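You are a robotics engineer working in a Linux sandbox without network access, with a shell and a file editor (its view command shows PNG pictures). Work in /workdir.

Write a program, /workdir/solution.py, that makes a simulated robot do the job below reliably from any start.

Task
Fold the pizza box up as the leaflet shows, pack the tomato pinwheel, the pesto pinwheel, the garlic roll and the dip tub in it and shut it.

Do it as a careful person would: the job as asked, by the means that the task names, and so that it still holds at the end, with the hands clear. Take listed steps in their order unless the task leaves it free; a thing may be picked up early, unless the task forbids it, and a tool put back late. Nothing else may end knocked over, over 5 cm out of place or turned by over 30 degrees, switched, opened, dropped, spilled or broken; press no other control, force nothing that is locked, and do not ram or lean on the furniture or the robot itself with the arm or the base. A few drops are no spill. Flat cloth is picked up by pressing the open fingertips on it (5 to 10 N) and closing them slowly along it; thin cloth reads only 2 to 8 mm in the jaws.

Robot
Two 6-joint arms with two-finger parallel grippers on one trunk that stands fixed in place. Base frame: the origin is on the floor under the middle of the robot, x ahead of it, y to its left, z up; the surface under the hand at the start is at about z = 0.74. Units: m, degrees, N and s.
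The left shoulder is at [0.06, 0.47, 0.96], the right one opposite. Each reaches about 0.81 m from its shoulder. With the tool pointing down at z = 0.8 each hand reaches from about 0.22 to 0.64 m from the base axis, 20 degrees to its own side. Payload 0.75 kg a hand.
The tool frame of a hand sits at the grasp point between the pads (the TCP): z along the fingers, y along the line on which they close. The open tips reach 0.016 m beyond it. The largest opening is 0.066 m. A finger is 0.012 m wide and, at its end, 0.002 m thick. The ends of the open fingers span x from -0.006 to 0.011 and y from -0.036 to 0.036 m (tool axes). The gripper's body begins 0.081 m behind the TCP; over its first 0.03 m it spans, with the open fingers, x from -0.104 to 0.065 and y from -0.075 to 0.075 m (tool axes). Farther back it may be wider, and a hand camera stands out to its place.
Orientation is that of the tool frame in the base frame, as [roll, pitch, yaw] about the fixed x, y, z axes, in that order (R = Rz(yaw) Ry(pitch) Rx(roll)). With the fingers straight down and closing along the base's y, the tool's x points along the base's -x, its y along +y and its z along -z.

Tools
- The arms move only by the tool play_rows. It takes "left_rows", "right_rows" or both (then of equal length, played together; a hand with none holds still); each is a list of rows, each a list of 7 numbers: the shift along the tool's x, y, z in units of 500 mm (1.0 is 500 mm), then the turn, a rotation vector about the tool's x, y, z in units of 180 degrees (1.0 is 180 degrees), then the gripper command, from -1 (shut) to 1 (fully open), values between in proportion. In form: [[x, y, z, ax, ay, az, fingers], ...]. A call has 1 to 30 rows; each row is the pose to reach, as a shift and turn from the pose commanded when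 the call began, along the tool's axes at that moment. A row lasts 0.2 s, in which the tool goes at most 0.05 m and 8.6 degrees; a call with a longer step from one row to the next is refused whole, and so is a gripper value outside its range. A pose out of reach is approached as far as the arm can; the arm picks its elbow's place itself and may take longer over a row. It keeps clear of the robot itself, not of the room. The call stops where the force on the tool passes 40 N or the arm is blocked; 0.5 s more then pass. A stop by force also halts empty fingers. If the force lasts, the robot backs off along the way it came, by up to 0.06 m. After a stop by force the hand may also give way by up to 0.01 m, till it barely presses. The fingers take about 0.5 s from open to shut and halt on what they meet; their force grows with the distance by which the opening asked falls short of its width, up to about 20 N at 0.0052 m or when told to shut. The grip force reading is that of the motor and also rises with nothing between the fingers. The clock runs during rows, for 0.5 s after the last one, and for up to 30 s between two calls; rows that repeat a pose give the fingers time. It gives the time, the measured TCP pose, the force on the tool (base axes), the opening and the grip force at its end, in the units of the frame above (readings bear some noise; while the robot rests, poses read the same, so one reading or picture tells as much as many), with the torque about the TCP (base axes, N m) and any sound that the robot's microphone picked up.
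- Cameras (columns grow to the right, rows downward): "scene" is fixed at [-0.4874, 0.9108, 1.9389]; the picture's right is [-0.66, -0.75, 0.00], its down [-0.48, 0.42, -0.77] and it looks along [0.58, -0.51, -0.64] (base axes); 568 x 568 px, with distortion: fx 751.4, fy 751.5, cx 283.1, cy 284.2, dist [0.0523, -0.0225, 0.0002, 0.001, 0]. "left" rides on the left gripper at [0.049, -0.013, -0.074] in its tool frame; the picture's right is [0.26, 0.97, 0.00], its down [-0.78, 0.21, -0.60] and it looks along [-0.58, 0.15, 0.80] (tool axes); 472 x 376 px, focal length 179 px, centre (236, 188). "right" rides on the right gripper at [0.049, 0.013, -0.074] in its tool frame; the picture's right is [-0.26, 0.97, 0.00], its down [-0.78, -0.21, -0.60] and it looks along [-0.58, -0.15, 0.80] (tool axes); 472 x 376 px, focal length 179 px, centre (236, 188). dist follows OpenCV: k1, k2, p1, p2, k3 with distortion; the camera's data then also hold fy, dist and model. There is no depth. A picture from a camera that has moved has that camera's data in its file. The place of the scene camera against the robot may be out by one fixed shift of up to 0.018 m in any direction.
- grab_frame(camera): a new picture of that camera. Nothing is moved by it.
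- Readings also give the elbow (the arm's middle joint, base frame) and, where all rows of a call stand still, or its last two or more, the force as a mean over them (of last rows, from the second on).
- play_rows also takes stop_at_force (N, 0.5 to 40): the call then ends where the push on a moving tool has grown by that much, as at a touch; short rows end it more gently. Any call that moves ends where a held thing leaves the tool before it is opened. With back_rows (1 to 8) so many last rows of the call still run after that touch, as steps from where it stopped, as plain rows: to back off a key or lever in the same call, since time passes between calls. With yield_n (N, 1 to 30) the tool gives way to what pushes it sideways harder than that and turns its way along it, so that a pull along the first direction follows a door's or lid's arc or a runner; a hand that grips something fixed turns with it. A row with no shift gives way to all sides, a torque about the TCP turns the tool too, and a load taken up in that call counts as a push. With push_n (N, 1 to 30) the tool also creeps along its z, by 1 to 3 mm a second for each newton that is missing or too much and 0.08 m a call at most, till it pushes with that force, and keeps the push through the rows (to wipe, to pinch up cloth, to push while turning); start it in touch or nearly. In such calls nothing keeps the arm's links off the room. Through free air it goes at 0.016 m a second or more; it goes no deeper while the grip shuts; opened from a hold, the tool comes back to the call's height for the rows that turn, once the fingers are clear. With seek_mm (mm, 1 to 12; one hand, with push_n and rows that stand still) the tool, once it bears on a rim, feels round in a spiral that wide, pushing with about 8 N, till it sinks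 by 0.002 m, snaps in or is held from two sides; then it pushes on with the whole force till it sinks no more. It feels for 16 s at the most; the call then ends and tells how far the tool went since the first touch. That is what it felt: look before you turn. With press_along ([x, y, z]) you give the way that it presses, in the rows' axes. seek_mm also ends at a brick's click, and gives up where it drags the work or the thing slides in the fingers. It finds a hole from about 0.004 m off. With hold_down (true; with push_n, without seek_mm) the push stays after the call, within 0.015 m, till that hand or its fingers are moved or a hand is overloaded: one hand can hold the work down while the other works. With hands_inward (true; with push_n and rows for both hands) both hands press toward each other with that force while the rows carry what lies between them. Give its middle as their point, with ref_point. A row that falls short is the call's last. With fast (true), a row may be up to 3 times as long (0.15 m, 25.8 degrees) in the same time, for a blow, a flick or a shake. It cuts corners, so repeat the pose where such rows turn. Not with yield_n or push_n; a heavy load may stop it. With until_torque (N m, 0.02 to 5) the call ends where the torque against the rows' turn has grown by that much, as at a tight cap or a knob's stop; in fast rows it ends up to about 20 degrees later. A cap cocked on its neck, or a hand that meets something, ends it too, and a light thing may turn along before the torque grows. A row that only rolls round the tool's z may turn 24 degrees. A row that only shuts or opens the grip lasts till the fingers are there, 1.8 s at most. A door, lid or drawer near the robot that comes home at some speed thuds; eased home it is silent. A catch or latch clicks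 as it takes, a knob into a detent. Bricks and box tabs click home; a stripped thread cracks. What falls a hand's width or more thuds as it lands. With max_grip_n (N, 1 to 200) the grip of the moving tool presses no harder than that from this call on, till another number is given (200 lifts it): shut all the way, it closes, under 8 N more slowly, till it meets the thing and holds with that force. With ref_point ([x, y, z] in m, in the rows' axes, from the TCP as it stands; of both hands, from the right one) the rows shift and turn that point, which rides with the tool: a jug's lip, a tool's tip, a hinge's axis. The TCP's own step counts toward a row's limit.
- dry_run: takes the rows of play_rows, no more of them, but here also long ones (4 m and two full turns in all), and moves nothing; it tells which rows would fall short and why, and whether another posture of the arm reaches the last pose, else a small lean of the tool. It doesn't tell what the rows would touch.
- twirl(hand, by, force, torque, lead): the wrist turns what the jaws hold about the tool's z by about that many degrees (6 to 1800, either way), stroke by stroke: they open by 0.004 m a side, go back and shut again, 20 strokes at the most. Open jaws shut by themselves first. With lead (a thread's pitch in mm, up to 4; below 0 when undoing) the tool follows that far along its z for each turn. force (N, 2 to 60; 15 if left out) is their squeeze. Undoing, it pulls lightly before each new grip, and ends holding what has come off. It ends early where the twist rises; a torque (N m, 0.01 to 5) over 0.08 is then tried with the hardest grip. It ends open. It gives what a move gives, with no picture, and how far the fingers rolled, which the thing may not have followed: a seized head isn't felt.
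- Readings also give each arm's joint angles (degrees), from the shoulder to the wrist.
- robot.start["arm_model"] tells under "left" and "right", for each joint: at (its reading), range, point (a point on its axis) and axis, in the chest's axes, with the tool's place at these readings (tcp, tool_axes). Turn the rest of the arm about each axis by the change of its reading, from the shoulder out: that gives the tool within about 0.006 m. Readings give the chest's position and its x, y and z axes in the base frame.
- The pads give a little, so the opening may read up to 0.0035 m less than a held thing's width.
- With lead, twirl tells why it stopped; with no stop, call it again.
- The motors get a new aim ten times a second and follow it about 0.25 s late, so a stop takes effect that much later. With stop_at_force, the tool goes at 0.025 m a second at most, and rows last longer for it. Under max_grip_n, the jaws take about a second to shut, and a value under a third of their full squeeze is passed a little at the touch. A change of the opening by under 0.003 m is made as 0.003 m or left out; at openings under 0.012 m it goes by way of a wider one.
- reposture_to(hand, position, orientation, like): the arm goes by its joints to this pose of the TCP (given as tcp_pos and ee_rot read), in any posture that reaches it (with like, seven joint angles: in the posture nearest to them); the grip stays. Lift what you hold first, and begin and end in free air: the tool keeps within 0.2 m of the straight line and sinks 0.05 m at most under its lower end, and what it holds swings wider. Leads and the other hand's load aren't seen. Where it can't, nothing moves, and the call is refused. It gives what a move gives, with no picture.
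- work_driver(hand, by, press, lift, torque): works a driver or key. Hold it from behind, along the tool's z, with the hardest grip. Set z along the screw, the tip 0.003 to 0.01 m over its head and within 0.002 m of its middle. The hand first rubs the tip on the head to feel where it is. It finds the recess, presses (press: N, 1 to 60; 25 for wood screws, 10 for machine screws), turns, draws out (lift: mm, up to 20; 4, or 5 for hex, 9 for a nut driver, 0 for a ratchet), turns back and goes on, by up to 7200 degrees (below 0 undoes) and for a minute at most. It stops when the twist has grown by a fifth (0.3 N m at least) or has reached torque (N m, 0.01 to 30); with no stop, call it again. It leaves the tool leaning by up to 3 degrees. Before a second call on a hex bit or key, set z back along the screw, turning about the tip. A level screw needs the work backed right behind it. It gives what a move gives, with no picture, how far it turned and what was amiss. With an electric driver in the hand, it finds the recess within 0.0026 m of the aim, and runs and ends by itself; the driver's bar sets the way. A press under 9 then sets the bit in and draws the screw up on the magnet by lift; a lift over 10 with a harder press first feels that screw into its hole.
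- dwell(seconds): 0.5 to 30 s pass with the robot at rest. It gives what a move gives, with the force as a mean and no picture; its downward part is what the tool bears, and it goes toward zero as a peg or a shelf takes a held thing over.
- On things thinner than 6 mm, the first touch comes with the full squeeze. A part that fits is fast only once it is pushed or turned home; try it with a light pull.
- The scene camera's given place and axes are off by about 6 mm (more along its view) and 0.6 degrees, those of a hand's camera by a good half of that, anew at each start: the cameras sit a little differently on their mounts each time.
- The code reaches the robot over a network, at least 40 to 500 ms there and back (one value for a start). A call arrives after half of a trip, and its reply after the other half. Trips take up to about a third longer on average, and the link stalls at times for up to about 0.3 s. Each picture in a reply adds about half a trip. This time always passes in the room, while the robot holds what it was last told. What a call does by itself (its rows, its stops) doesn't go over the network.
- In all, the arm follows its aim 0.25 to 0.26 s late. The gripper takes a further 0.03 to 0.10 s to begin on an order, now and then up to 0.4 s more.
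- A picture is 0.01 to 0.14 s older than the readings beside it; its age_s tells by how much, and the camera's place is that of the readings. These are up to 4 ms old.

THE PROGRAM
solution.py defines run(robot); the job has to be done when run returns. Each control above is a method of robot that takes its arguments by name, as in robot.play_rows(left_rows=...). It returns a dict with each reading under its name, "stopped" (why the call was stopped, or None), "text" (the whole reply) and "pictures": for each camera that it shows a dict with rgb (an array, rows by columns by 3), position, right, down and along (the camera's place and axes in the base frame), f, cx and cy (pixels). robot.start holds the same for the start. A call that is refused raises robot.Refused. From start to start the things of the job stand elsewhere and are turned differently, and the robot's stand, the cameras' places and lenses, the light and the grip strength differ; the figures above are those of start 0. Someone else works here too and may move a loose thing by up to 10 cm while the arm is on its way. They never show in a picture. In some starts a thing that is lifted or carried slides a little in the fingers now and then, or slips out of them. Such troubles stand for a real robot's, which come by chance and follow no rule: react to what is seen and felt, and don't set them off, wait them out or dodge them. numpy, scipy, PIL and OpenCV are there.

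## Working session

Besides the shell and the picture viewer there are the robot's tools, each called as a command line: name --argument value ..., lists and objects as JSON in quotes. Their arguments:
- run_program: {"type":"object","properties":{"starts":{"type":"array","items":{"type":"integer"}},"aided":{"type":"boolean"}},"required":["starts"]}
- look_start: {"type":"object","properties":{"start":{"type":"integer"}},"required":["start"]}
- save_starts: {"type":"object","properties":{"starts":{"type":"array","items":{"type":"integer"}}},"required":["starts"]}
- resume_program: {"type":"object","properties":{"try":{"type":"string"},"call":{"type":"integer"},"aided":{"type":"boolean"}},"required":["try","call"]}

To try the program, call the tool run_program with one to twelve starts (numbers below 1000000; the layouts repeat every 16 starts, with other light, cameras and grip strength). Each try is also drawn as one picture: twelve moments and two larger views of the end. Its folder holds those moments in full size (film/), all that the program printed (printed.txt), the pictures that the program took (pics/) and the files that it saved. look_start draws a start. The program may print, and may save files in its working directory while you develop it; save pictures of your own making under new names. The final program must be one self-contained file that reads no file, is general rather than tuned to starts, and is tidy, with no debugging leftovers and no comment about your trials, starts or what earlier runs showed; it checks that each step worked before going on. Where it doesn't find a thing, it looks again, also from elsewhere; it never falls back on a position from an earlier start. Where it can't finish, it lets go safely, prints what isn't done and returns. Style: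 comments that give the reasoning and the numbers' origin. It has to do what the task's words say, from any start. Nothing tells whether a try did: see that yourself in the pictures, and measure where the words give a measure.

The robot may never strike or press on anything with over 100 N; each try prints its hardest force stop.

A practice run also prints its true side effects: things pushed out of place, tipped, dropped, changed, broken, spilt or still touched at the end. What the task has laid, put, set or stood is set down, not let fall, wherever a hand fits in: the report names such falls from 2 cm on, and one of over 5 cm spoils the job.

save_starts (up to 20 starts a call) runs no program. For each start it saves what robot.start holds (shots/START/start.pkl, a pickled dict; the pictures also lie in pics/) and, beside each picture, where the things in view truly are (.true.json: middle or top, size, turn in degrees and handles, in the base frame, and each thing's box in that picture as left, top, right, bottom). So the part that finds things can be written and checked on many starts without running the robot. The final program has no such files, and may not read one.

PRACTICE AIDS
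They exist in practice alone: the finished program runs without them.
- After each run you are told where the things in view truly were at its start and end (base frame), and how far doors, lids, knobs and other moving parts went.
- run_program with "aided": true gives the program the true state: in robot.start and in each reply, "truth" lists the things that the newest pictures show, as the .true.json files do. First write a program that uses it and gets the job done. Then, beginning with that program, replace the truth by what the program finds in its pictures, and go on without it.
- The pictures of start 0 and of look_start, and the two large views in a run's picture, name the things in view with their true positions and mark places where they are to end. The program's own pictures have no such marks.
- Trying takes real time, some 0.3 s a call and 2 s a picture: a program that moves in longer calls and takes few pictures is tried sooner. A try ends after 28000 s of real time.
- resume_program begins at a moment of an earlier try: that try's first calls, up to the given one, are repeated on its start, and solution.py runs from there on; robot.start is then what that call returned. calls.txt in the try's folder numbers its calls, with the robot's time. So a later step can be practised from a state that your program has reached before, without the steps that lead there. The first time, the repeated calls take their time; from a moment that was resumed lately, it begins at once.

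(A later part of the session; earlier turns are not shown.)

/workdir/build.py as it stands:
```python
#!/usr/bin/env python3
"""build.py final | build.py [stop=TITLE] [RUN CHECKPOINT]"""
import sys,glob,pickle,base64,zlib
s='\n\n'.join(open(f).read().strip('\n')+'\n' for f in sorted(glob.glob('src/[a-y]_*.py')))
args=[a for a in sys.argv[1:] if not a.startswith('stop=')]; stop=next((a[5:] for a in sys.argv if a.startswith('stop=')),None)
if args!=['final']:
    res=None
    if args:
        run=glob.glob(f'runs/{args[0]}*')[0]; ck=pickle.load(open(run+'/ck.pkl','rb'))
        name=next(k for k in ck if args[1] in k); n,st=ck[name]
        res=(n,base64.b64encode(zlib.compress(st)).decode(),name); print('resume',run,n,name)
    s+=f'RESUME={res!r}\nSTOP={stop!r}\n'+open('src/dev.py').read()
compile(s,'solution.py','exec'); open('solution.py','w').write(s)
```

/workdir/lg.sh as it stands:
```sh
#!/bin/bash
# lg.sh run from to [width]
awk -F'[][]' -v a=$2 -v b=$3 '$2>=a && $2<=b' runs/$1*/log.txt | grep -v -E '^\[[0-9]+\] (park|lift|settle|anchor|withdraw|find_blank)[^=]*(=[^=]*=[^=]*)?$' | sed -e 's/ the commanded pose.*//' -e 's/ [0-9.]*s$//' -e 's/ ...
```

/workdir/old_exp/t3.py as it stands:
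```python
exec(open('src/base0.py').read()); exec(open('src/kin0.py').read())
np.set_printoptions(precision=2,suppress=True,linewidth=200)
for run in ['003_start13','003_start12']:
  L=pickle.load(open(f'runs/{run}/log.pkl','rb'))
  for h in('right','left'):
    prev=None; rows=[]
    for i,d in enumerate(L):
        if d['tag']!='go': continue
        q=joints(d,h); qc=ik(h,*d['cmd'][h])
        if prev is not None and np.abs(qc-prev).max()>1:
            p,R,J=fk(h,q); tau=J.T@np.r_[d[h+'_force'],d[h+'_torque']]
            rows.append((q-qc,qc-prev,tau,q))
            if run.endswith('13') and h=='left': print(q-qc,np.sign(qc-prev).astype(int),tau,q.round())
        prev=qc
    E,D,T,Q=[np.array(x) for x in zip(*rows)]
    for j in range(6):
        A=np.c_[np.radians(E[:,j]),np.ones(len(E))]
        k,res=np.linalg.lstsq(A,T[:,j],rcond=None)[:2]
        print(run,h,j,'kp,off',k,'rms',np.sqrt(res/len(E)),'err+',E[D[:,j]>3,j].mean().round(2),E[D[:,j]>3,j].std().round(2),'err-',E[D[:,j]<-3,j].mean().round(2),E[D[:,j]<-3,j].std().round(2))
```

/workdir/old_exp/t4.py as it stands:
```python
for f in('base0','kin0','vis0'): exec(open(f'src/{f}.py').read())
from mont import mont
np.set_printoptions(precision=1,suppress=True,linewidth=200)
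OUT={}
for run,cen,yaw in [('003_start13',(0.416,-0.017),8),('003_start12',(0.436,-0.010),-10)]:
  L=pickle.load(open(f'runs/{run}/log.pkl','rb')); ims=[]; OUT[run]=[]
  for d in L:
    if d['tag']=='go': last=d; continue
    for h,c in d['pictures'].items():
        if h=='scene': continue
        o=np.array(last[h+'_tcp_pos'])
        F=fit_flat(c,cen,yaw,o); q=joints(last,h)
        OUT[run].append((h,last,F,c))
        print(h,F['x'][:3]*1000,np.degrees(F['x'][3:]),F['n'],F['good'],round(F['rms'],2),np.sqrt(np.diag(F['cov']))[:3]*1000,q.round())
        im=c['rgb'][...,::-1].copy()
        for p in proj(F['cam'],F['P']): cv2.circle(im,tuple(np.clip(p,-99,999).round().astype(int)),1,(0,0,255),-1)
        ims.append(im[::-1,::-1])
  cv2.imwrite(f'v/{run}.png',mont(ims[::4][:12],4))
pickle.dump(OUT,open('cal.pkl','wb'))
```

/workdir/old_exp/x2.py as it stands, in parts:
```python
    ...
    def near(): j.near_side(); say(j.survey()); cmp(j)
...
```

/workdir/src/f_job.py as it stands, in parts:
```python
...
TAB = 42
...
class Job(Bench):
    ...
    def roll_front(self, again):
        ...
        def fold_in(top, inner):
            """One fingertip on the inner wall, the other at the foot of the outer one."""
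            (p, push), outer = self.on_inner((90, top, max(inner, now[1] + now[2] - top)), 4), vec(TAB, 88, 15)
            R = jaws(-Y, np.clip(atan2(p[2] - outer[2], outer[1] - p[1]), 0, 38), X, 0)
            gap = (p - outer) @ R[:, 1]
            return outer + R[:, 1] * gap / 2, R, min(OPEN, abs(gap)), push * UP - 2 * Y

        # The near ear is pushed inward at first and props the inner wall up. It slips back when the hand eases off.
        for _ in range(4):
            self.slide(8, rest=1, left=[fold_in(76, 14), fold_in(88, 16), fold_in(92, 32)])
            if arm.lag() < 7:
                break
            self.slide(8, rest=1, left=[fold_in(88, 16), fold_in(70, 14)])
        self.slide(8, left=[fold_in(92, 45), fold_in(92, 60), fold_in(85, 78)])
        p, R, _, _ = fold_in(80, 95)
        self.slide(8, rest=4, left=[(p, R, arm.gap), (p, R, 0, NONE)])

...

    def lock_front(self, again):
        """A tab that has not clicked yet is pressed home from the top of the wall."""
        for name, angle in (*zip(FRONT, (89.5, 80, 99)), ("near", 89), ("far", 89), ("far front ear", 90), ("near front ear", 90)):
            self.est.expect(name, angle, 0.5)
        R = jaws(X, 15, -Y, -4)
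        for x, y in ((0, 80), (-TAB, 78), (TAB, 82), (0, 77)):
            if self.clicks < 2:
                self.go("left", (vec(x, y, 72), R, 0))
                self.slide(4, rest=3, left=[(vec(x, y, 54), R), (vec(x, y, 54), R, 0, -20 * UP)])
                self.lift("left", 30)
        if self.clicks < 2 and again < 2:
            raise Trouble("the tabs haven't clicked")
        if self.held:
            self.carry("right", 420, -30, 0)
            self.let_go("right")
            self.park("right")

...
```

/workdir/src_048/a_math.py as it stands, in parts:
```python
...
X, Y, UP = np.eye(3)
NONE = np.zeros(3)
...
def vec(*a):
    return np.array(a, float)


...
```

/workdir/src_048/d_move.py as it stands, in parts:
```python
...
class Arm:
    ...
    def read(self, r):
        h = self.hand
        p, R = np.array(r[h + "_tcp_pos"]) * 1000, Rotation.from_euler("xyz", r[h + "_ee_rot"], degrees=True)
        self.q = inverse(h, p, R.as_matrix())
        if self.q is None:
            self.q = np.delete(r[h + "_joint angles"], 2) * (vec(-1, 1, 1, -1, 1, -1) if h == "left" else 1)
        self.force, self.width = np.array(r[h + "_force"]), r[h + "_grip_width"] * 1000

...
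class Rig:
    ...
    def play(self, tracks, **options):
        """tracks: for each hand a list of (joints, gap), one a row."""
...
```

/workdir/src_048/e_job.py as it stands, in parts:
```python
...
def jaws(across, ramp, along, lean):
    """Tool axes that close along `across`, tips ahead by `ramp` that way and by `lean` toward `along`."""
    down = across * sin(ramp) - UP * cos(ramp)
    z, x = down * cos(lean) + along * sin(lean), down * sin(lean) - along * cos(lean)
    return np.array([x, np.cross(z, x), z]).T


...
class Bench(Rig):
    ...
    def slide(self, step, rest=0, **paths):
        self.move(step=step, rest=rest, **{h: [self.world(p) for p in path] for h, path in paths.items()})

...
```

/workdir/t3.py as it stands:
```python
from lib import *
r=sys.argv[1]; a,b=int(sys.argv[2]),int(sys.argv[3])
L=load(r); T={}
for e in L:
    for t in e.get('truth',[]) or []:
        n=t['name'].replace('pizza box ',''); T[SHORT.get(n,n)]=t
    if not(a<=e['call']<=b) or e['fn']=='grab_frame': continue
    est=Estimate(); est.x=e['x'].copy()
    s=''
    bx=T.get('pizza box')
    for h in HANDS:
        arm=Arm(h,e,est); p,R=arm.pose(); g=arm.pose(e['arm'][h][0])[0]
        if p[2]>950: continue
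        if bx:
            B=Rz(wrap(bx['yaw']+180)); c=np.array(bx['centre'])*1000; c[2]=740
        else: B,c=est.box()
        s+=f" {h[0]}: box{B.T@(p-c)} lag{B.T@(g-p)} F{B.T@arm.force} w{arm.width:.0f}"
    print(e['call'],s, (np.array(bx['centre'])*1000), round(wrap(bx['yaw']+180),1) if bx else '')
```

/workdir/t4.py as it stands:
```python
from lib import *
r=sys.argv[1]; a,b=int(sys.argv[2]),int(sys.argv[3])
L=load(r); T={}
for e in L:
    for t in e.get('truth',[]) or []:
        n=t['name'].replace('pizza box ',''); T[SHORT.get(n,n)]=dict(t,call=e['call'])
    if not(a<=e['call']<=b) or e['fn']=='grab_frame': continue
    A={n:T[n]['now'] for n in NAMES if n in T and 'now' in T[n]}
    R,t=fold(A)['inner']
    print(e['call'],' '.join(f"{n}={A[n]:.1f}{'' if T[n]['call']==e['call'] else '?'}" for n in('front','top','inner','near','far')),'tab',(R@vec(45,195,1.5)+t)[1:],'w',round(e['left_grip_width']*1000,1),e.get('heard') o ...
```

```bash
cd /workdir; ./lg.sh 050 240 300 150 | grep -E '==|PRINT|!!';  paste -d' ' <(OMP_NUM_THREADS=1 python3 t4.py 050 240 272) <(OMP_NUM_THREADS=1 python3 t3.py 050 240 272 | cut -c4-75)
```

```text
[240] roll_front l8 w=47.1 F=8 pizza=[385,-89,741,16] inner=19 top=96 near=90 nfe=93 !! stopped in row 8 (left hand): the held thing left the tool;
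[243] roll_front l5 w=22.0 F=15 inner=60 nfe=90 !! stopped in row 5 (left hand): the held thing left the tool;
[246] == done rolling the front wall t 509.7 front=89 top=96 inner=64 far=90 ffe=90 fbe=93 near=90 nfe=90 nbe=93
[258] == done experiment t 531.8 front=89 top=84 inner=82 far=90 ffe=90 fbe=93 near=89 nfe=90 nbe=93
240 front=90.4 top=96.4 inner=18.6 near=90.4 far=89.9 tab [32.7 28.6] w 47.1    l: box[42.3 68.  26.4] lag[-1.1  2.4 -3.5] F[ 3.2 -6.4  2.8] w47 r: bo
241 front=90.4 top=97.2 inner=21.6 near=90.2 far=90.0 tab [34.2 25.5] w 46.0    l: box[40.6 69.5 24.5] lag[-0.1  2.1 -1.6] F[-2.5  7.5  4.1] w46 r: bo
242 front=90.4 top=97.0 inner=21.6 near=90.2 far=90.0 tab [34.2 25.7] w 46.0    l: box[40.5 69.4 24.4] lag[-0.1  2.2 -1.5] F[-1.9  8.1  3.9] w46 r: bo
243 front=90.4 top=97.3 inner=59.6 near=90.1 far=90.0 tab [59.3  3.1] w 22.0    l: box[41.3 79.1 18.4] lag[-0.4  3.5 -3.8] F[  5.7 -12.4   5.3] w22 r:
244 front=90.3 top=97.3 inner=59.8 near=90.1 far=90.0 tab [59.4  3.1] w 22.0    l: box[41.2 79.2 18.3] lag[-0.3  3.4 -3.7] F[-5.7 16.8  5.1] w22 r: bo
245 front=90.3 top=97.3 inner=59.8 near=90.1 far=90.0 tab [59.4  3.1] w 22.0    l: box[41.3 79.1 18.3] lag[-0.4  3.5 -3.7] F[-5.1 15.6  4.5] w22 r: bo
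246 front=88.8 top=95.5 inner=64.3 near=89.9 far=89.9 tab [61.7  3.1] w 20.1    l: box[40.8 80.5 19.1] lag[-0.4  4.2 -4.6] F[  6.5 -15.7  -2.2] w20 r:
247 front=88.8 top=95.0 inner=65.1 near=89.9 far=89.9 tab [62.   3.1] w 20.1    l: box[41.5 80.3 19.2] lag[ 0.3  1.9 -4.7] F[  6.2 -19.    4.6] w20 r:
248 front=88.8 top=94.4 inner=66.0 near=89.9 far=89.8 tab [62.2  3. ] w 20.1    l: box[41.3 80.  19. ] lag[ 0.9  0.1 -4.5] F[-2.1  5.4  7.5] w20 r: bo
249 front=88.8 top=93.9 inner=66.7 near=89.9 far=89.8 tab [62.4  3. ] w 20.1    l: box[41.3 80.  18.9] lag[ 0.9  0.  -4.4] F[  5.8 -14.5  17.4] w20 r:
250 front=88.8 top=92.8 inner=68.1 near=89.8 far=89.7 tab [62.6  3.1] w 19.8    l: box[41.5 80.3 19.5] lag[ 0.6 -0.3 -5. ] F[ 3.3 -8.3 -4.7] w20 r: bo
251 front=88.7 top=87.6 inner=75.8 near=89.0 far=89.4 tab [64.8  3. ] w 18.2    l: box[41.9 81.3 22.4] lag[ 0.2 -1.3  6.1] F[ 2.6 -5.8 -8.8] w18 r: bo
252 front=88.7 top=86.8 inner=76.8 near=89.0 far=89.4 tab [64.9  3.1] w 18.2    l: box[41.8 80.4 22.8] lag[ 0.1 -1.4  5.7] F[  5.7 -15.   -9.5] w18 r:
253 front=88.7 top=85.5 inner=78.9 near=88.9 far=89.7 tab [65.6  3. ] w 19.4    l: box[41.3 81.1 15.8] lag[ 0.6 -2.  -1.2] F[ 0.5 -0.8 19. ] w19 r: bo
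254 front=88.7 top=85.3 inner=79.1 near=88.8 far=89.5 tab [65.6  3. ] w 19.4    l: box[40.  81.9 15.9] lag[ 0.5 -2.1 -1.3] F[-7.1 17.9  6.8] w19 r: bo
255 front=88.7 top=84.4 inner=80.5 near=88.8 far=91.5 tab [66.1  3. ] w 18.6    l: box[41.6 82.  21.3] lag[-1.1 -2.3  7.2] F[ 0.1  0.2 -9.9] w19 r: bo
256 front=88.7 top=84.3 inner=80.7 near=88.8 far=91.5 tab [66.2  3. ] w 18.6    l: box[41.3 81.1 22.1] lag[-1.1 -2.3  6.4] F[-0.2  0.1 -9.1] w19 r: bo
257 front=88.7 top=84.0 inner=81.2 near=88.8 far=90.0 tab [66.3  3. ] w 19.8    l: box[39.8 80.6 12.9] lag[ 0.2 -2.8  1.6] F[-1.9  3.6 17.1] w20 r: bo
258 front=88.7 top=83.8 inner=81.5 near=88.7 far=89.9 tab [66.4  3. ] w 19.8    l: box[40.  80.4 12.9] lag[ 0.  -2.6  1.6] F[-2.5  5.4  6.9] w20 r: bo
```

```bash
cd /workdir; python3 - <<'E'
s=open('src/f_job.py').read()
a=s.index("        self.slide(8, left=[fold_in(92, 45), fold_in(92, 60), fold_in(85, 78)])")
b=s.index("    def lock_front")
s=s[:a]+'''        self.slide(8, left=[fold_in(92, 45), fold_in(92, 58)])

    def experiment(self, again):
        arm = self.arm["left"]
        p, R, U = vec(TAB, 83, 22), jaws(-Y, -9, X, 0), jaws(-Y, 0, X, 0)
        self.slide(8, left=[(p - 6 * Y, R, 34, NONE)])
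        self.slide(8, rest=4, left=[(p, R, 0)])
        self.slide(8, rest=1, left=[(p, U, 0)])
        self.slide(8, rest=2, left=[(p, U, 0, -15 * UP)])
        self.slide(8, rest=2, left=[(p, U, 0, -25 * UP)])
        self.play({"left": [(arm.goal, 0, -15 * UP)] * 3}, max_grip_n=10)
        self.slide(3, rest=2, left=[(p - 10 * UP, U, 0, -15 * UP)])
        self.play({"left": [(arm.goal, 0, -15 * UP)] * 3}, max_grip_n=6)

'''+s[b:]
open('src/f_job.py','w').write(s)
E
python3 build.py 'stop=experiment' 048_start17 raising
```

```text
resume runs/048_start17 231 raising the front wall
```

resume_program --try "048_start17" --call 231 --aided true

```text
start 17: the program ran to its end; ended at 530 s after 24 calls; force stops 0; side effects: none; picture: runs/051_start17/film.png
truly, at the start (base frame, m): pizza box middle [0.445, -0.038, 0.741], turned 170.0 degrees; tomato pinwheel middle [0.37, 0.253, 0.764], turned -40.0 degrees; pizza box inside top [0.445, -0.04, 0.743], turned 170.0 degrees; pesto pinwheel middle [0.404, 0.334, 0.764], turned 90.0 degrees; garlic roll middle [0.483, 0.295, 0.767], turned -70.0 degrees; dip tub middle [0.515, 0.375, 0.767], turned -70.0 degrees; pizza box right side middle [0.341, -0.019, 0.741], turned to 0.0 degrees (shut 90.0, open 0.0); pizza box right back ear middle [0.321, -0.128, 0.741], turned to 0.0 degrees (shut 90.0, open 0.0); serving board middle [0.442, 0.314, 0.746], turned -70.0 degrees; pizza box right front ear middle [0.361, 0.092, 0.741], turned to -0.0 degrees (shut 90.0, open 0.0); pizza box back wall middle [0.425, -0.148, 0.741], turned to -0.0 degrees (shut 90.0, open 0.0); pizza box front wall middle [0.466, 0.072, 0.741], turned to -0.0 degrees (shut 90.0, open 0.0); pizza box wall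 top middle [0.471, 0.1, 0.741], turned to -0.0 degrees (shut 90.0, open 0.0); pizza box left side middle [0.55, -0.058, 0.741], turned to 0.0 degrees (shut 90.0, open 0.0); pizza box right lid wing middle [0.31, -0.239, 0.741], turned to 0.0 degrees (shut 90.0, open 0.0); pizza box inner wall middle [0.476, 0.127, 0.741], turned to 0.0 degrees (shut 90.0, open 0.0)
truly, at the end (base frame, m): pizza box middle [0.387, -0.092, 0.741], turned -165.0 degrees; tomato pinwheel middle [0.37, 0.253, 0.764], turned -40.0 degrees; pizza box inside top [0.387, -0.094, 0.743], turned -165.0 degrees; pesto pinwheel middle [0.404, 0.334, 0.764], turned 90.0 degrees; garlic roll middle [0.483, 0.295, 0.767], turned -70.0 degrees; dip tub middle [0.515, 0.375, 0.767], turned -70.0 degrees; pizza box right lid wing middle [0.35, -0.331, 0.742], turned to 0.7 degrees (shut 90.0, open 0.0); serving board middle [0.442, 0.314, 0.746], turned -70.0 degrees; pizza box lid flap middle [0.468, -0.402, 0.742], turned to 0.1 degrees (shut 90.0, open 0.0); pizza box lid middle [0.442, -0.303, 0.741], turned to -0.0 degrees (shut 90.0, open 0.0); pizza box right back ear middle [0.35, -0.186, 0.771], turned to 92.9 degrees (shut 90.0, open 0.0); pizza box back wall middle [0.415, -0.2, 0.741], turned to -0.0 degrees (shut 90.0, open 0.0); pizza box left lid wing middle [0.536, -0.282, 0.742], turned to 0.2 degrees (shut 90.0, open 0.0); pizza box left back ear middle [0.466, -0.159, 0.772], turned to 87.4 degrees (shut 90.0, open 0.0); pizza box right side middle [0.303, -0.114, 0.766], turned to 78.8 degrees (shut 90.0, open 0.0); pizza box left side middle [0.471, -0.07, 0.766], turned to 76.3 degrees (shut 90.0, open 0.0)
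truly, parts that move: pizza box right side turns from 90 (shut) to 0 (open) degrees: 0 at the start, 0 to 91.2 on the way, 78.8 at the end; pizza box right back ear turns from 90 (shut) to 0 (open) degrees: 0 at the start, 0 to 92.9 on the way, 92.9 at the end; pizza box right front ear turns from 90 (shut) to 0 (open) degrees: -0 at the start, -0 to 103.3 on the way, 82.5 at the end; pizza box back wall turns from 90 (shut) to 0 (open) degrees: -0 at the start, -0 to 0.2 on the way, -0 at the end; pizza box front wall turns from 90 (shut) to 0 (open) degrees: -0 at the start, -0 to 90.6 on the way, 50.8 at the end; pizza box wall top turns from 90 (shut) to 0 (open) degrees: -0 at the start, -0 to 97.1 on the way, 54.9 at the end; pizza box left side turns from 90 (shut) to 0 (open) degrees: 0 at the start, 0 to 90 on the way, 76.3 at the end; pizza box right lid wing turns from 90 (shut) to 0 (open) degrees: 0 at the start, 0 to 0.7 on the way, 0.7 at the end
[243] experiment: the left arm can't reach [403.  -1. 760.]
[247] experiment: the left arm can't reach [402.   7. 765.]
[251] experiment: the left arm can't reach [402.   7. 765.]
[255] experiment: the left arm can't reach [402.   7. 765.]
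```

```bash
cd /workdir; cat > ex.sh <<'E'
./lg.sh $1 $2 $3 150 | grep -E 'PRINT|!!|Error';  paste -d' ' <(OMP_NUM_THREADS=1 python3 t4.py $1 $2 $3 | sed 's/near.*tab/tab/') <(OMP_NUM_THREADS=1 python3 t3.py $1 $2 $3 | cut -c4-72)
E
bash ex.sh 051 243 272
```

```text
[243] PRINT experiment: the left arm can't reach [403.  -1. 760.]
[247] PRINT experiment: the left arm can't reach [402.   7. 765.]
[251] PRINT experiment: the left arm can't reach [402.   7. 765.]
[255] PRINT experiment: the left arm can't reach [402.   7. 765.]
243 front=89.9 top=96.4 inner=50.2 tab [51.2  7.9] w 31.5    l: box[40.5 75.3 17.1] lag[ 0.   3.4 -0.8] F[-0.2 -0.1  4.4] w32 r:
244 front=51.5 top=55.0 inner=25.5 tab [81.2 85.6] w 51.3    l: box[ 39.8  78.5 117.1] lag[-1.3 -0.6 -0.2] F[ 0.5 -1.2 -4.6] w51
245 front=50.8 top=54.9 inner=25.5 tab [82.3 85.8] w 51.3    l: box[ 40.8  80.9 119.2] lag[-1.5 -0.1 -2.3] F[ 0.5 -2.2 -3.5] w51
246 front=50.8 top=54.9 inner=25.5 tab [82.3 85.8] w 51.3    l: box[ 41.1  80.  121.6] lag[-1.9  0.8 -4.7] F[ 1.3 -3.5 -3.1] w51
247 front=50.8? top=54.9? inner=25.5? tab [82.3 85.8] w 66.1    [387. -92. 741.] 15.0
248 front=50.8? top=54.9? inner=25.5? tab [82.3 85.8] w 66.1    [387. -92. 741.] 15.0
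249 front=50.8? top=54.9? inner=25.5? tab [82.3 85.8] w 66.1    [387. -92. 741.] 15.0
250 front=50.8? top=54.9? inner=25.5? tab [82.3 85.8] w 66.1    [387. -92. 741.] 15.0
251 front=50.8? top=54.9? inner=25.5? tab [82.3 85.8] w 66.1    [387. -92. 741.] 15.0
252 front=50.8? top=54.9? inner=25.5? tab [82.3 85.8] w 66.1    [387. -92. 741.] 15.0
253 front=50.8? top=54.9? inner=25.5? tab [82.3 85.8] w 66.1    [387. -92. 741.] 15.0
254 front=50.8? top=54.9? inner=25.5? tab [82.3 85.8] w 66.1    [387. -92. 741.] 15.0
255 front=50.8? top=54.9? inner=25.5? tab [82.3 85.8] w 66.1    [387. -92. 741.] 15.0
```

```bash
cd /workdir; sed -i 's/jaws(-Y, -9, X, 0), jaws(-Y, 0, X, 0)/jaws(-Y, -9, X, 22), jaws(-Y, 0, X, 22)/' src/f_job.py; python3 build.py 'stop=experiment' 051 rolling
```

```text
resume runs/051_start17 243 rolling the front wall
```

resume_program --try "051_start17" --call 243 --aided true

```text
start 17: the program ran to its end; ended at 519 s after 8 calls; force stops 0; side effects: pizza box front is still touched; pizza box inner is still touched; pizza box left side is still touched; picture: runs/052_start17/film.png
truly, at the start (base frame, m): pizza box middle [0.445, -0.038, 0.741], turned 170.0 degrees; tomato pinwheel middle [0.37, 0.253, 0.764], turned -40.0 degrees; pizza box inside top [0.445, -0.04, 0.743], turned 170.0 degrees; pesto pinwheel middle [0.404, 0.334, 0.764], turned 90.0 degrees; garlic roll middle [0.483, 0.295, 0.767], turned -70.0 degrees; dip tub middle [0.515, 0.375, 0.767], turned -70.0 degrees; pizza box right side middle [0.341, -0.019, 0.741], turned to 0.0 degrees (shut 90.0, open 0.0); pizza box right back ear middle [0.321, -0.128, 0.741], turned to 0.0 degrees (shut 90.0, open 0.0); serving board middle [0.442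, 0.314, 0.746], turned -70.0 degrees; pizza box right front ear middle [0.361, 0.092, 0.741], turned to -0.0 degrees (shut 90.0, open 0.0); pizza box back wall middle [0.425, -0.148, 0.741], turned to -0.0 degrees (shut 90.0, open 0.0); pizza box front wall middle [0.466, 0.072, 0.741], turned to -0.0 degrees (shut 90.0, open 0.0); pizza box wall top middle [0.471, 0.1, 0.741], turned to -0.0 degrees (shut 90.0, open 0.0); pizza box left side middle [0.55, -0.058, 0.741], turned to 0.0 degrees (shut 90.0, open 0.0); pizza box right lid wing middle [0.31, -0.239, 0.741], turned to 0.0 degrees (shut 90.0, open 0.0); pizza box inner wall middle [0.476, 0.127, 0.741], turned to 0.0 degrees (shut 90.0, open 0.0)
truly, at the end (base frame, m): pizza box middle [0.385, -0.084, 0.741], turned -165.0 degrees; tomato pinwheel middle [0.37, 0.253, 0.764], turned -40.0 degrees; pizza box inside top [0.385, -0.086, 0.743], turned -165.0 degrees; pesto pinwheel middle [0.404, 0.334, 0.764], turned 90.0 degrees; garlic roll middle [0.483, 0.295, 0.767], turned -70.0 degrees; dip tub middle [0.515, 0.375, 0.767], turned -70.0 degrees; pizza box left front ear middle [0.414, 0.01, 0.767], turned to 89.6 degrees (shut 90.0, open 0.0); pizza box front wall middle [0.363, 0.0, 0.767], turned to 89.4 degrees (shut 90.0, open 0.0); pizza box inner wall middle [0.365, -0.009, 0.769], turned to 103.8 degrees (shut 90.0, open 0.0); pizza box left side middle [0.464, -0.064, 0.767], turned to 89.7 degrees (shut 90.0, open 0.0); pizza box wall top middle [0.364, -0.003, 0.793], turned to 70.7 degrees (shut 90.0, open 0.0); pizza box left back ear middle [0.457, -0.15, 0.767], turned to 93.1 degrees (shut 90.0, open 0.0); pizza box right front ear middle [0.312, -0.017, 0.767], turned to 89.6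 degrees (shut 90.0, open 0.0); pizza box back wall middle [0.413, -0.192, 0.741], turned to 0.1 degrees (shut 90.0, open 0.0); pizza box right back ear middle [0.353, -0.177, 0.767], turned to 92.9 degrees (shut 90.0, open 0.0); pizza box right side middle [0.305, -0.105, 0.767], turned to 88.2 degrees (shut 90.0, open 0.0)
truly, parts that move: pizza box right side turns from 90 (shut) to 0 (open) degrees: 0 at the start, 0 to 91.2 on the way, 88.2 at the end; pizza box right back ear turns from 90 (shut) to 0 (open) degrees: 0 at the start, 0 to 92.9 on the way, 92.9 at the end; pizza box right front ear turns from 90 (shut) to 0 (open) degrees: -0 at the start, -0 to 103.3 on the way, 89.6 at the end; pizza box back wall turns from 90 (shut) to 0 (open) degrees: -0 at the start, -0 to 0.2 on the way, 0.1 at the end; pizza box front wall turns from 90 (shut) to 0 (open) degrees: -0 at the start, -0 to 90.6 on the way, 89.4 at the end; pizza box wall top turns from 90 (shut) to 0 (open) degrees: -0 at the start, -0 to 97.1 on the way, 70.7 at the end; pizza box left side turns from 90 (shut) to 0 (open) degrees: 0 at the start, 0 to 90 on the way, 89.7 at the end; pizza box right lid wing turns from 90 (shut) to 0 (open) degrees: 0 at the start, 0 to 0 on the way, 0 at the end
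```

```bash
cd /workdir; bash ex.sh 052 243 272
```

```text
244 front=89.3 top=96.6 inner=50.2 tab [51.4  8.1] w 35.0    l: box[38.9 77.9 23.9] lag[ 0.7  3.7 -2.4] F[-2.6 12.4  2.8] w35 r:
245 front=90.4 top=87.8 inner=73.1 tab [62.6  3. ] w 20.5    l: box[39.6 80.8 25.4] lag[ 0.2  3.6 -3.9] F[  4.3 -18.7  -3.5] w20
246 front=90.1 top=71.1 inner=101.0 tab [72.7  2.9] w 12.2    l: box[39.8 83.7 26.8] lag[-0.   0.7 -5.3] F[  1.1 -10.7  -0.1] w12
247 front=89.3 top=71.3 inner=102.2 tab [74.   2.9] w 11.4    l: box[39.8 84.3 26.3] lag[-0.   0.1 -4.8] F[  1.8 -12.6  10.1] w11
248 front=89.4 top=71.1 inner=102.8 tab [74.3  2.8] w 11.4    l: box[39.7 84.5 26.2] lag[ 0.  -0.  -4.7] F[  3.  -12.4  16.2] w11
249 front=89.4 top=70.9 inner=103.1 tab [74.4  2.8] w 11.4    l: box[39.9 84.7 26.4] lag[-0.1 -0.3 -4.9] F[ 1.3 -9.4  7.6] w11 r:
250 front=89.4 top=70.8 inner=103.5 tab [74.7  2.8] w 12.9    l: box[39.5 83.2 14.2] lag[ 0.   0.3 -2.7] F[ 0.2 -5.8 17.8] w13 r:
251 front=89.4 top=70.7 inner=103.8 tab [74.9  2.8] w 13.3    l: box[38.2 83.2  7.6] lag[ 1.1 -0.7  3.9] F[  1.7 -12.8  11.7] w13
```

```bash
cd /workdir; python3 - <<'E'
s=open('src/f_job.py').read()
a=s.index("    def experiment")
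b=s.index("    def lock_front")
s=s[:a]+'''    def experiment(self, again):
        arm = self.arm["left"]
        p, J = vec(TAB, 83, 13), lambda ramp: jaws(-Y, ramp, X, 15)
        self.slide(8, left=[(p - 6 * Y, J(-5), 36, NONE)])
        self.slide(8, rest=3, left=[(p, J(-5), 0)])
        self.slide(6, rest=2, left=[(p, J(10))])
        self.slide(6, rest=2, left=[(p, J(0), 0, -8 * UP)])
        for f in (12, 9, 7, 5, 4, 3):
            self.play({"left": [(arm.goal, 0)] * 4}, max_grip_n=f)

'''+s[b:]
open('src/f_job.py','w').write(s)
E
python3 build.py 'stop=experiment' 051 rolling
```

```text
resume runs/051_start17 243 rolling the front wall
```

resume_program --try "051_start17" --call 243 --aided true

```text
start 17: the program ran to its end; ended at 522 s after 10 calls; force stops 0; side effects: pizza box front is still touched; pizza box inner is still touched; pizza box left side is still touched; picture: runs/053_start17/film.png
truly, at the start (base frame, m): pizza box middle [0.445, -0.038, 0.741], turned 170.0 degrees; tomato pinwheel middle [0.37, 0.253, 0.764], turned -40.0 degrees; pizza box inside top [0.445, -0.04, 0.743], turned 170.0 degrees; pesto pinwheel middle [0.404, 0.334, 0.764], turned 90.0 degrees; garlic roll middle [0.483, 0.295, 0.767], turned -70.0 degrees; dip tub middle [0.515, 0.375, 0.767], turned -70.0 degrees; pizza box right side middle [0.341, -0.019, 0.741], turned to 0.0 degrees (shut 90.0, open 0.0); pizza box right back ear middle [0.321, -0.128, 0.741], turned to 0.0 degrees (shut 90.0, open 0.0); serving board middle [0.442, 0.314, 0.746], turned -70.0 degrees; pizza box right front ear middle [0.361, 0.092, 0.741], turned to -0.0 degrees (shut 90.0, open 0.0); pizza box back wall middle [0.425, -0.148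, 0.741], turned to -0.0 degrees (shut 90.0, open 0.0); pizza box front wall middle [0.466, 0.072, 0.741], turned to -0.0 degrees (shut 90.0, open 0.0); pizza box wall top middle [0.471, 0.1, 0.741], turned to -0.0 degrees (shut 90.0, open 0.0); pizza box left side middle [0.55, -0.058, 0.741], turned to 0.0 degrees (shut 90.0, open 0.0); pizza box right lid wing middle [0.31, -0.239, 0.741], turned to 0.0 degrees (shut 90.0, open 0.0); pizza box inner wall middle [0.476, 0.127, 0.741], turned to 0.0 degrees (shut 90.0, open 0.0)
truly, at the end (base frame, m): pizza box middle [0.386, -0.087, 0.741], turned -165.0 degrees; tomato pinwheel middle [0.37, 0.253, 0.764], turned -40.0 degrees; pizza box inside top [0.387, -0.089, 0.743], turned -165.0 degrees; pesto pinwheel middle [0.404, 0.334, 0.764], turned 90.0 degrees; garlic roll middle [0.483, 0.295, 0.767], turned -70.0 degrees; dip tub middle [0.515, 0.375, 0.767], turned -70.0 degrees; pizza box inner wall middle [0.365, -0.01, 0.768], turned to 99.8 degrees (shut 90.0, open 0.0); pizza box front wall middle [0.364, -0.003, 0.767], turned to 89.6 degrees (shut 90.0, open 0.0); pizza box left side middle [0.465, -0.066, 0.767], turned to 89.7 degrees (shut 90.0, open 0.0); pizza box wall top middle [0.365, -0.007, 0.792], turned to 80.6 degrees (shut 90.0, open 0.0); pizza box left back ear middle [0.459, -0.152, 0.767], turned to 93.1 degrees (shut 90.0, open 0.0); pizza box right front ear middle [0.314, -0.02, 0.767], turned to 89.6 degrees (shut 90.0, open 0.0); pizza box back wall middle [0.415, -0.195, 0.741], turned to 0.1 degrees (shut 90.0, open 0.0); pizza box right side middle [0.307, -0.108, 0.767], turned to 88.7 degrees (shut 90.0, open 0.0); pizza box left lid wing middle [0.537, -0.276, 0.742], turned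 to 0.2 degrees (shut 90.0, open 0.0); pizza box lid middle [0.443, -0.298, 0.742], turned to -0.1 degrees (shut 90.0, open 0.0)
truly, parts that move: pizza box right side turns from 90 (shut) to 0 (open) degrees: 0 at the start, 0 to 90.3 on the way, 88.7 at the end; pizza box right back ear turns from 90 (shut) to 0 (open) degrees: 0 at the start, 0 to 92.9 on the way, 92.9 at the end; pizza box right front ear turns from 90 (shut) to 0 (open) degrees: -0 at the start, -0 to 89.6 on the way, 89.6 at the end; pizza box back wall turns from 90 (shut) to 0 (open) degrees: -0 at the start, -0 to 0.1 on the way, 0.1 at the end; pizza box front wall turns from 90 (shut) to 0 (open) degrees: -0 at the start, -0 to 89.9 on the way, 89.6 at the end; pizza box wall top turns from 90 (shut) to 0 (open) degrees: -0 at the start, -0 to 97.3 on the way, 80.6 at the end; pizza box left side turns from 90 (shut) to 0 (open) degrees: 0 at the start, 0 to 90 on the way, 89.7 at the end; pizza box right lid wing turns from 90 (shut) to 0 (open) degrees: 0 at the start, 0 to 0 on the way, 0 at the end
```

```bash
cd /workdir; bash ex.sh 053 243 272
```

```text
[247] experiment l6 w=8.4 F=17 inner=100 top=81 !! None ['heard: click, click'] click, click
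244 front=89.8 top=97.3 inner=54.8 tab [55.4  5.3] w 35.0    l: box[40.1 78.8 17.1] lag[ 0.5  4.2 -4.5] F[-3.1 11.7  3.9] w35 r:
245 front=89.0 top=80.7 inner=85.8 tab [67.5  3. ] w 18.2    l: box[39.3 81.6 17.9] lag[-0.3  4.  -5.4] F[  4.3 -16.6  -2. ] w18
246 front=89.7 top=71.6 inner=107.1 tab [78.6  2.4] w 11.0    l: box[39.8 83.9 17.9] lag[-0.7  1.8 -5.4] F[  4.7 -13.2  -0.6] w11
247 front=89.9 top=80.6 inner=99.9 tab [79.9  1.3] w 8.4 click, click   l: box[39.3 85.4 16.5] lag[-0.2  0.2 -4. ] F[-2.9 10.6 12.7] w8 r: 
248 front=89.9 top=80.6 inner=99.8 tab [79.9  1.3] w 8.7    l: box[39.5 85.4 16.4] lag[-0.4  0.2 -3.9] F[-0.9 -1.1 15.1] w9 r: 
249 front=89.9 top=80.6 inner=99.8 tab [79.9  1.3] w 8.7    l: box[39.5 85.4 16.1] lag[-0.4  0.2 -3.6] F[ 0.7 -0.5 13.4] w9 r: 
250 front=89.7 top=80.6 inner=99.8 tab [79.9  1.3] w 9.1    l: box[39.4 85.4 14.6] lag[-0.4  0.2 -2.1] F[ 0.7 -1.7 10.8] w9 r: 
251 front=89.6 top=80.6 inner=99.8 tab [79.9  1.3] w 9.1    l: box[39.2 85.5 12.4] lag[-0.1  0.1  0.1] F[ 0.8 -3.4  7.5] w9 r: 
252 front=89.6 top=80.6 inner=99.8 tab [79.9  1.3] w 9.1    l: box[39.1 85.5 12. ] lag[-0.   0.1  0.5] F[ 1.  -3.2  7.3] w9 r: 
253 front=89.6 top=80.6 inner=99.8 tab [79.9  1.3] w 9.1    l: box[39.1 85.6 11.7] lag[-0.1  0.   0.8] F[ 0.4 -2.2  7.5] w9 r: 
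```

```bash
cd /workdir; grep -h 'out of reach' runs/048_start19/log.txt | cut -c1-600 | head -2; cat off.py; ./lg.sh 048_start17 540 640 170
```

```text
[111] PRINT the far side: right hand out of reach, approached as far as the arm can
from lib import *
import inspect
class FakeRobot:
    start={'time':0}
    class Refused(Exception): pass
    def dwell(s,**k): pass
    for h in HANDS:
        start[h+'_tcp_pos']=PARK[h][0]/1000; start[h+'_ee_rot']=Rotation.from_matrix(PARK[h][1]).as_euler('xyz',degrees=True); start[h+'_force']=[0,0,0]; start[h+'_grip_width']=.066
class Dry(Job):
    quiet=1; worst=(99,''); 
    def __init__(s,x,y,yaw,**ang):
        super().__init__(FakeRobot()); s.est.x[BOX_AT:BOX_AT+2]=x,y; s.est.x[BOX_AT+3]=yaw; s.reply={}; s.packed=set(); s.rows=0
        for k,v in ang.items(): s.est.expect(k.replace('_',' '),v,1)
    def survey(s,*o):
        if o:
            for k,v in o[0].items(): s.est.expect(k,v,3)
        return 0
    def settle(s,*a,**k): pass
    def anchor(s,*a): pass
    def look(s,*a): pass
    def play(s,tracks,**o):
        st=[f.function for f in inspect.stack()[1:9]]; st=[f for f in st if f not in('move','slide','travel','go','<lambda>')][:2]
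        s.shape=s.est.panels(); s.rows+=max(map(len,tracks.values()))
        for h,t in tracks.items():
            a=s.arm[h]; Q=np.array([r[0] for r in t]); rs=[s.room(h,r[0],r[1]) for r in t]
            m={k:round(min(r[k] for r in rs)) for k in rs[0]}
            bb=min(body(s,h,r[0],r[1]) for r in t)
            warn=[f'{k}={v}' for k,v in m.items() if k not in('box','table') and v<15]+[f'body-box={bb:.0f}']*int(bb<10)+[f'q1={Q[:,1].max():.0f}']*int(Q[:,1].max()>66)+[f'q2={Q[:,2].min():.0f}']*int(Q[:,2].min()<35)+[f'q3={abs(Q[:,3]).max():.0f}']*int(abs(Q[:,3]).max()>120)+[f'q4={Q[:,4].min():.0f}']*int(Q[:,4].min()<20)+[f'q5={abs(Q[:,5]).max():.0f}']*int(abs(Q[:,5]).max()>155)
            s.worst=min(s.worst,(min([v for k,v in m.items() if k not in('box','table')]+[bb+5,3*(Q[:,4].min()-12),5*(69-Q[:,1].max()),2*(Q[:,2].min()-20),135-abs(Q[:,3]).max(),2*(170-abs(Q[:,5]).max())]),h[0]+' '+st[0]+' '+' '.join(warn)))
            if s.quiet<2 and (warn or not s.quiet): print('  ',h[0],'<'.join(st),len(t),np.round(Q[-1]).astype(int),'arm',m['arm'],*warn)
            a.goal=a.q=Q[-1]; a.gap=t[-1][1]; a.width=max(a.gap,5.5)
            if len(t[-1])>2: a.push=t[-1][2]
def body(s,h,q,gap):
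    b=balls(h,q,gap)[8:]; p,r=b[:,:3],b[:,3]
    return min((p[:,2]-r-740).min(),min((np.linalg.norm((p-t)@R-np.clip((p-t)@R,*PANEL_BLOCK[n]),axis=1)-r).min() for n,(R,t) in s.shape.items()))
def show(j,h,pt):
    p,R,gap=j.world(pt)[:3]; q=inverse(h,p-R@TIP,R); j.shape=j.est.panels()
    if q is None: return 'out of reach'
    return f"{np.round(q).astype(int)} "+' '.join(f'{k}={v:.0f}' for k,v in j.room(h,q,gap).items() if v<60)+f' body={body(j,h,q,gap):.0f}'
def scan(f,poses,most=10,**ang):
    out=[]
    for pose in poses:
        j=Dry(*pose[:3],**ang); j.quiet=2
        try: f(j,*pose[3:]); out.append((round(j.worst[0]),pose,j.worst[1]))
        except Trouble as t: pass
    for o in sorted(out,reverse=True)[:most]: print(*o)
if __name__=='__main__':
    j=Dry(450,-30,0); j.clicks=0
    for title,step in list(j.steps())[1:]:
        if 'packing' in title: continue
        print(title)
        try: step(0)
        except Trouble as t: print('   TROUBLE',t)
        if 'locking' in title: j.clicks=2; step(0)
    print(j.rows)
[540] raise_lid<shut r24 w=50.5 F=3  
[543]    survey est [397.3 -30.7   5.4] err [-1.7  3.3  0.4] nbe=94/85
[544] raise_lid<shut r12 w=50.9 F=9  
[545] raise_lid<shut r29 w=50.5 F=8 back=90 lid=10 
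[546] raise_lid<shut r8 w=50.5 F=9 lid=40 
[547] raise_lid<shut l17 w=16.0 F=10 nbe=90 
[548] shut r7 w=50.5 F=9 lid=66 
[549] shut l6 w=50.2 F=9  
[552]    survey est [396.8 -29.    5. ] err [-2.2  3.   0. ] nbe=94/90
[553] shut l17 w=50.2 F=8 pizza=[399,-45,741,4] back=86 flap=90 lid=75 
[554] shut l4 w=50.2 F=3 r4 w=50.9 F=14 flap=82 lid=78 
[555] shut l4 w=50.2 F=6 r4 w=51.7 F=20 back=90 flap=86 lid=74 !! None ['heard: click, click'] click, click
[556] shut l3 w=50.2 F=8 r3 w=51.3 F=19  
[557] shut l8 w=50.2 F=9 flap=62 lid=81 
[558] shut r10 w=50.5 F=14 pizza=[402,-39,741,4] flap=12 lid=88 fbe=90 
[559] lift<shut r8 w=50.5 F=4 back=84 flap=36 lid=66 
[560] shut  
[563]    survey est [401.  -34.    3.9] err [-2.   4.  -0.1] flap=88/36 nbe=94/90
[563] PRINT shutting the lid: the lid has sprung open
[565] withdraw<withdraw r5 w=65.4 F=11 back=78 lid=58 
[567] park<withdraw r17 w=65.4 F=7 back=52 lid=51 
[570]    survey est [400.9 -34.8   3.8] err [-2.1  3.2 -0.2] flap=45/36 fbe=93/89 nbe=94/88
[573]    survey est [400.9 -34.8   3.8] err [-2.1  3.2 -0.2] flap=45/36 fbe=93/89 nbe=94/88
[574] pinch<grip_far l23 w=38.0 F=9  
[577]    survey est [400.9 -34.7   3.8] err [-2.1  3.3 -0.2] flap=43/36 fbe=93/89 nbe=94/88
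[578] pinch<grip_far l12 w=1.9 F=6  
[579] carry<raise_lid l3 w=1.9 F=11 pizza=[400,-34,742,5] 
[580] upright<raise_lid l2 w=1.9 F=5  
[581] raise_lid<shut r15 w=50.5 F=6  
[582] raise_lid<shut r16 w=50.5 F=3 pizza=[408,-16,741,1] back=65 far=92 nw=104 lid=60 fw=103 fbe=97 !! stopped in row 16 (right hand): the force on the tool passed its l
[582] PRINT shutting the lid: stopped in row 16 (right hand): the force on the tool passed its limit at 40 N (the readings are from after the stop);
[583] withdraw<withdraw l13 w=22.8 F=5 pizza=[413,-1,741,2] nbe=93 back=62 nw=98 fw=96 fbe=93 
[584] withdraw<withdraw r4 w=65.4 F=11 back=57 lid=55 
[585] park<withdraw r15 w=65.4 F=7 back=52 lid=51 
[590]    survey est [410.6   1.2   2.5] err [-2.4  3.2  0.5] flap=43/36 far=88/92 near=88/92
[593]    survey est [410.6   1.2   2.5] err [-2.4  3.2  0.5] flap=43/36 far=88/92 near=88/92
[594] pinch<grip_far l22 w=38.0 F=10  
[597]    survey est [410.6   1.2   2.4] err [-2.4  3.2  0.4] flap=40/36 far=88/92 near=88/92
[598] pinch<grip_far l12 w=2.3 F=14 pizza=[426,2,741,1] top=81 far=89 
[599] carry<raise_lid l7 w=2.3 F=10 pizza=[419,-28,741,5] 
[600] upright<raise_lid l2 w=1.9 F=11  
[601] raise_lid<shut r15 w=50.5 F=7  
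[602] raise_lid<shut r15 w=49.8 F=2 pizza=[427,-13,741,2] nbe=102 far=92 lid=61 fw=102 fbe=101 !! stopped in row 15 (right hand): the force on the tool passed its limit a
[602] PRINT shutting the lid: stopped in row 15 (right hand): the force on the tool passed its limit at 40 N (the readings are from after the stop);
[603] withdraw<withdraw l14 w=23.2 F=5 pizza=[445,11,741,3] nbe=93 back=60 lid=57 fw=96 
[604] withdraw<withdraw r4 w=66.1 F=10 back=55 lid=54 
[605] park<withdraw r15 w=66.1 F=6 fbe=93 
[607] park<withdraw l19 w=65.7 F=7 back=52 
[610]    survey est [443.1  14.1   3.1] err [-1.9  3.1  0.1] flap=41/36 far=88/91 near=88/92
[613]    survey est [443.   14.    3.1] err [-2.   3.   0.1] flap=41/36 far=87/91 near=88/92
[614] pinch<grip_far l24 w=37.6 F=10  
[617]    survey est [443.1  14.    3.2] err [-1.9  3.   0.2] lid=48/51 far=87/91 near=88/92
[618] pinch<grip_far l12 w=0.0 F=10  
[618] PRINT shutting the lid: the left hand has missed the wall
[622] PRINT Not done: shutting the lid
```

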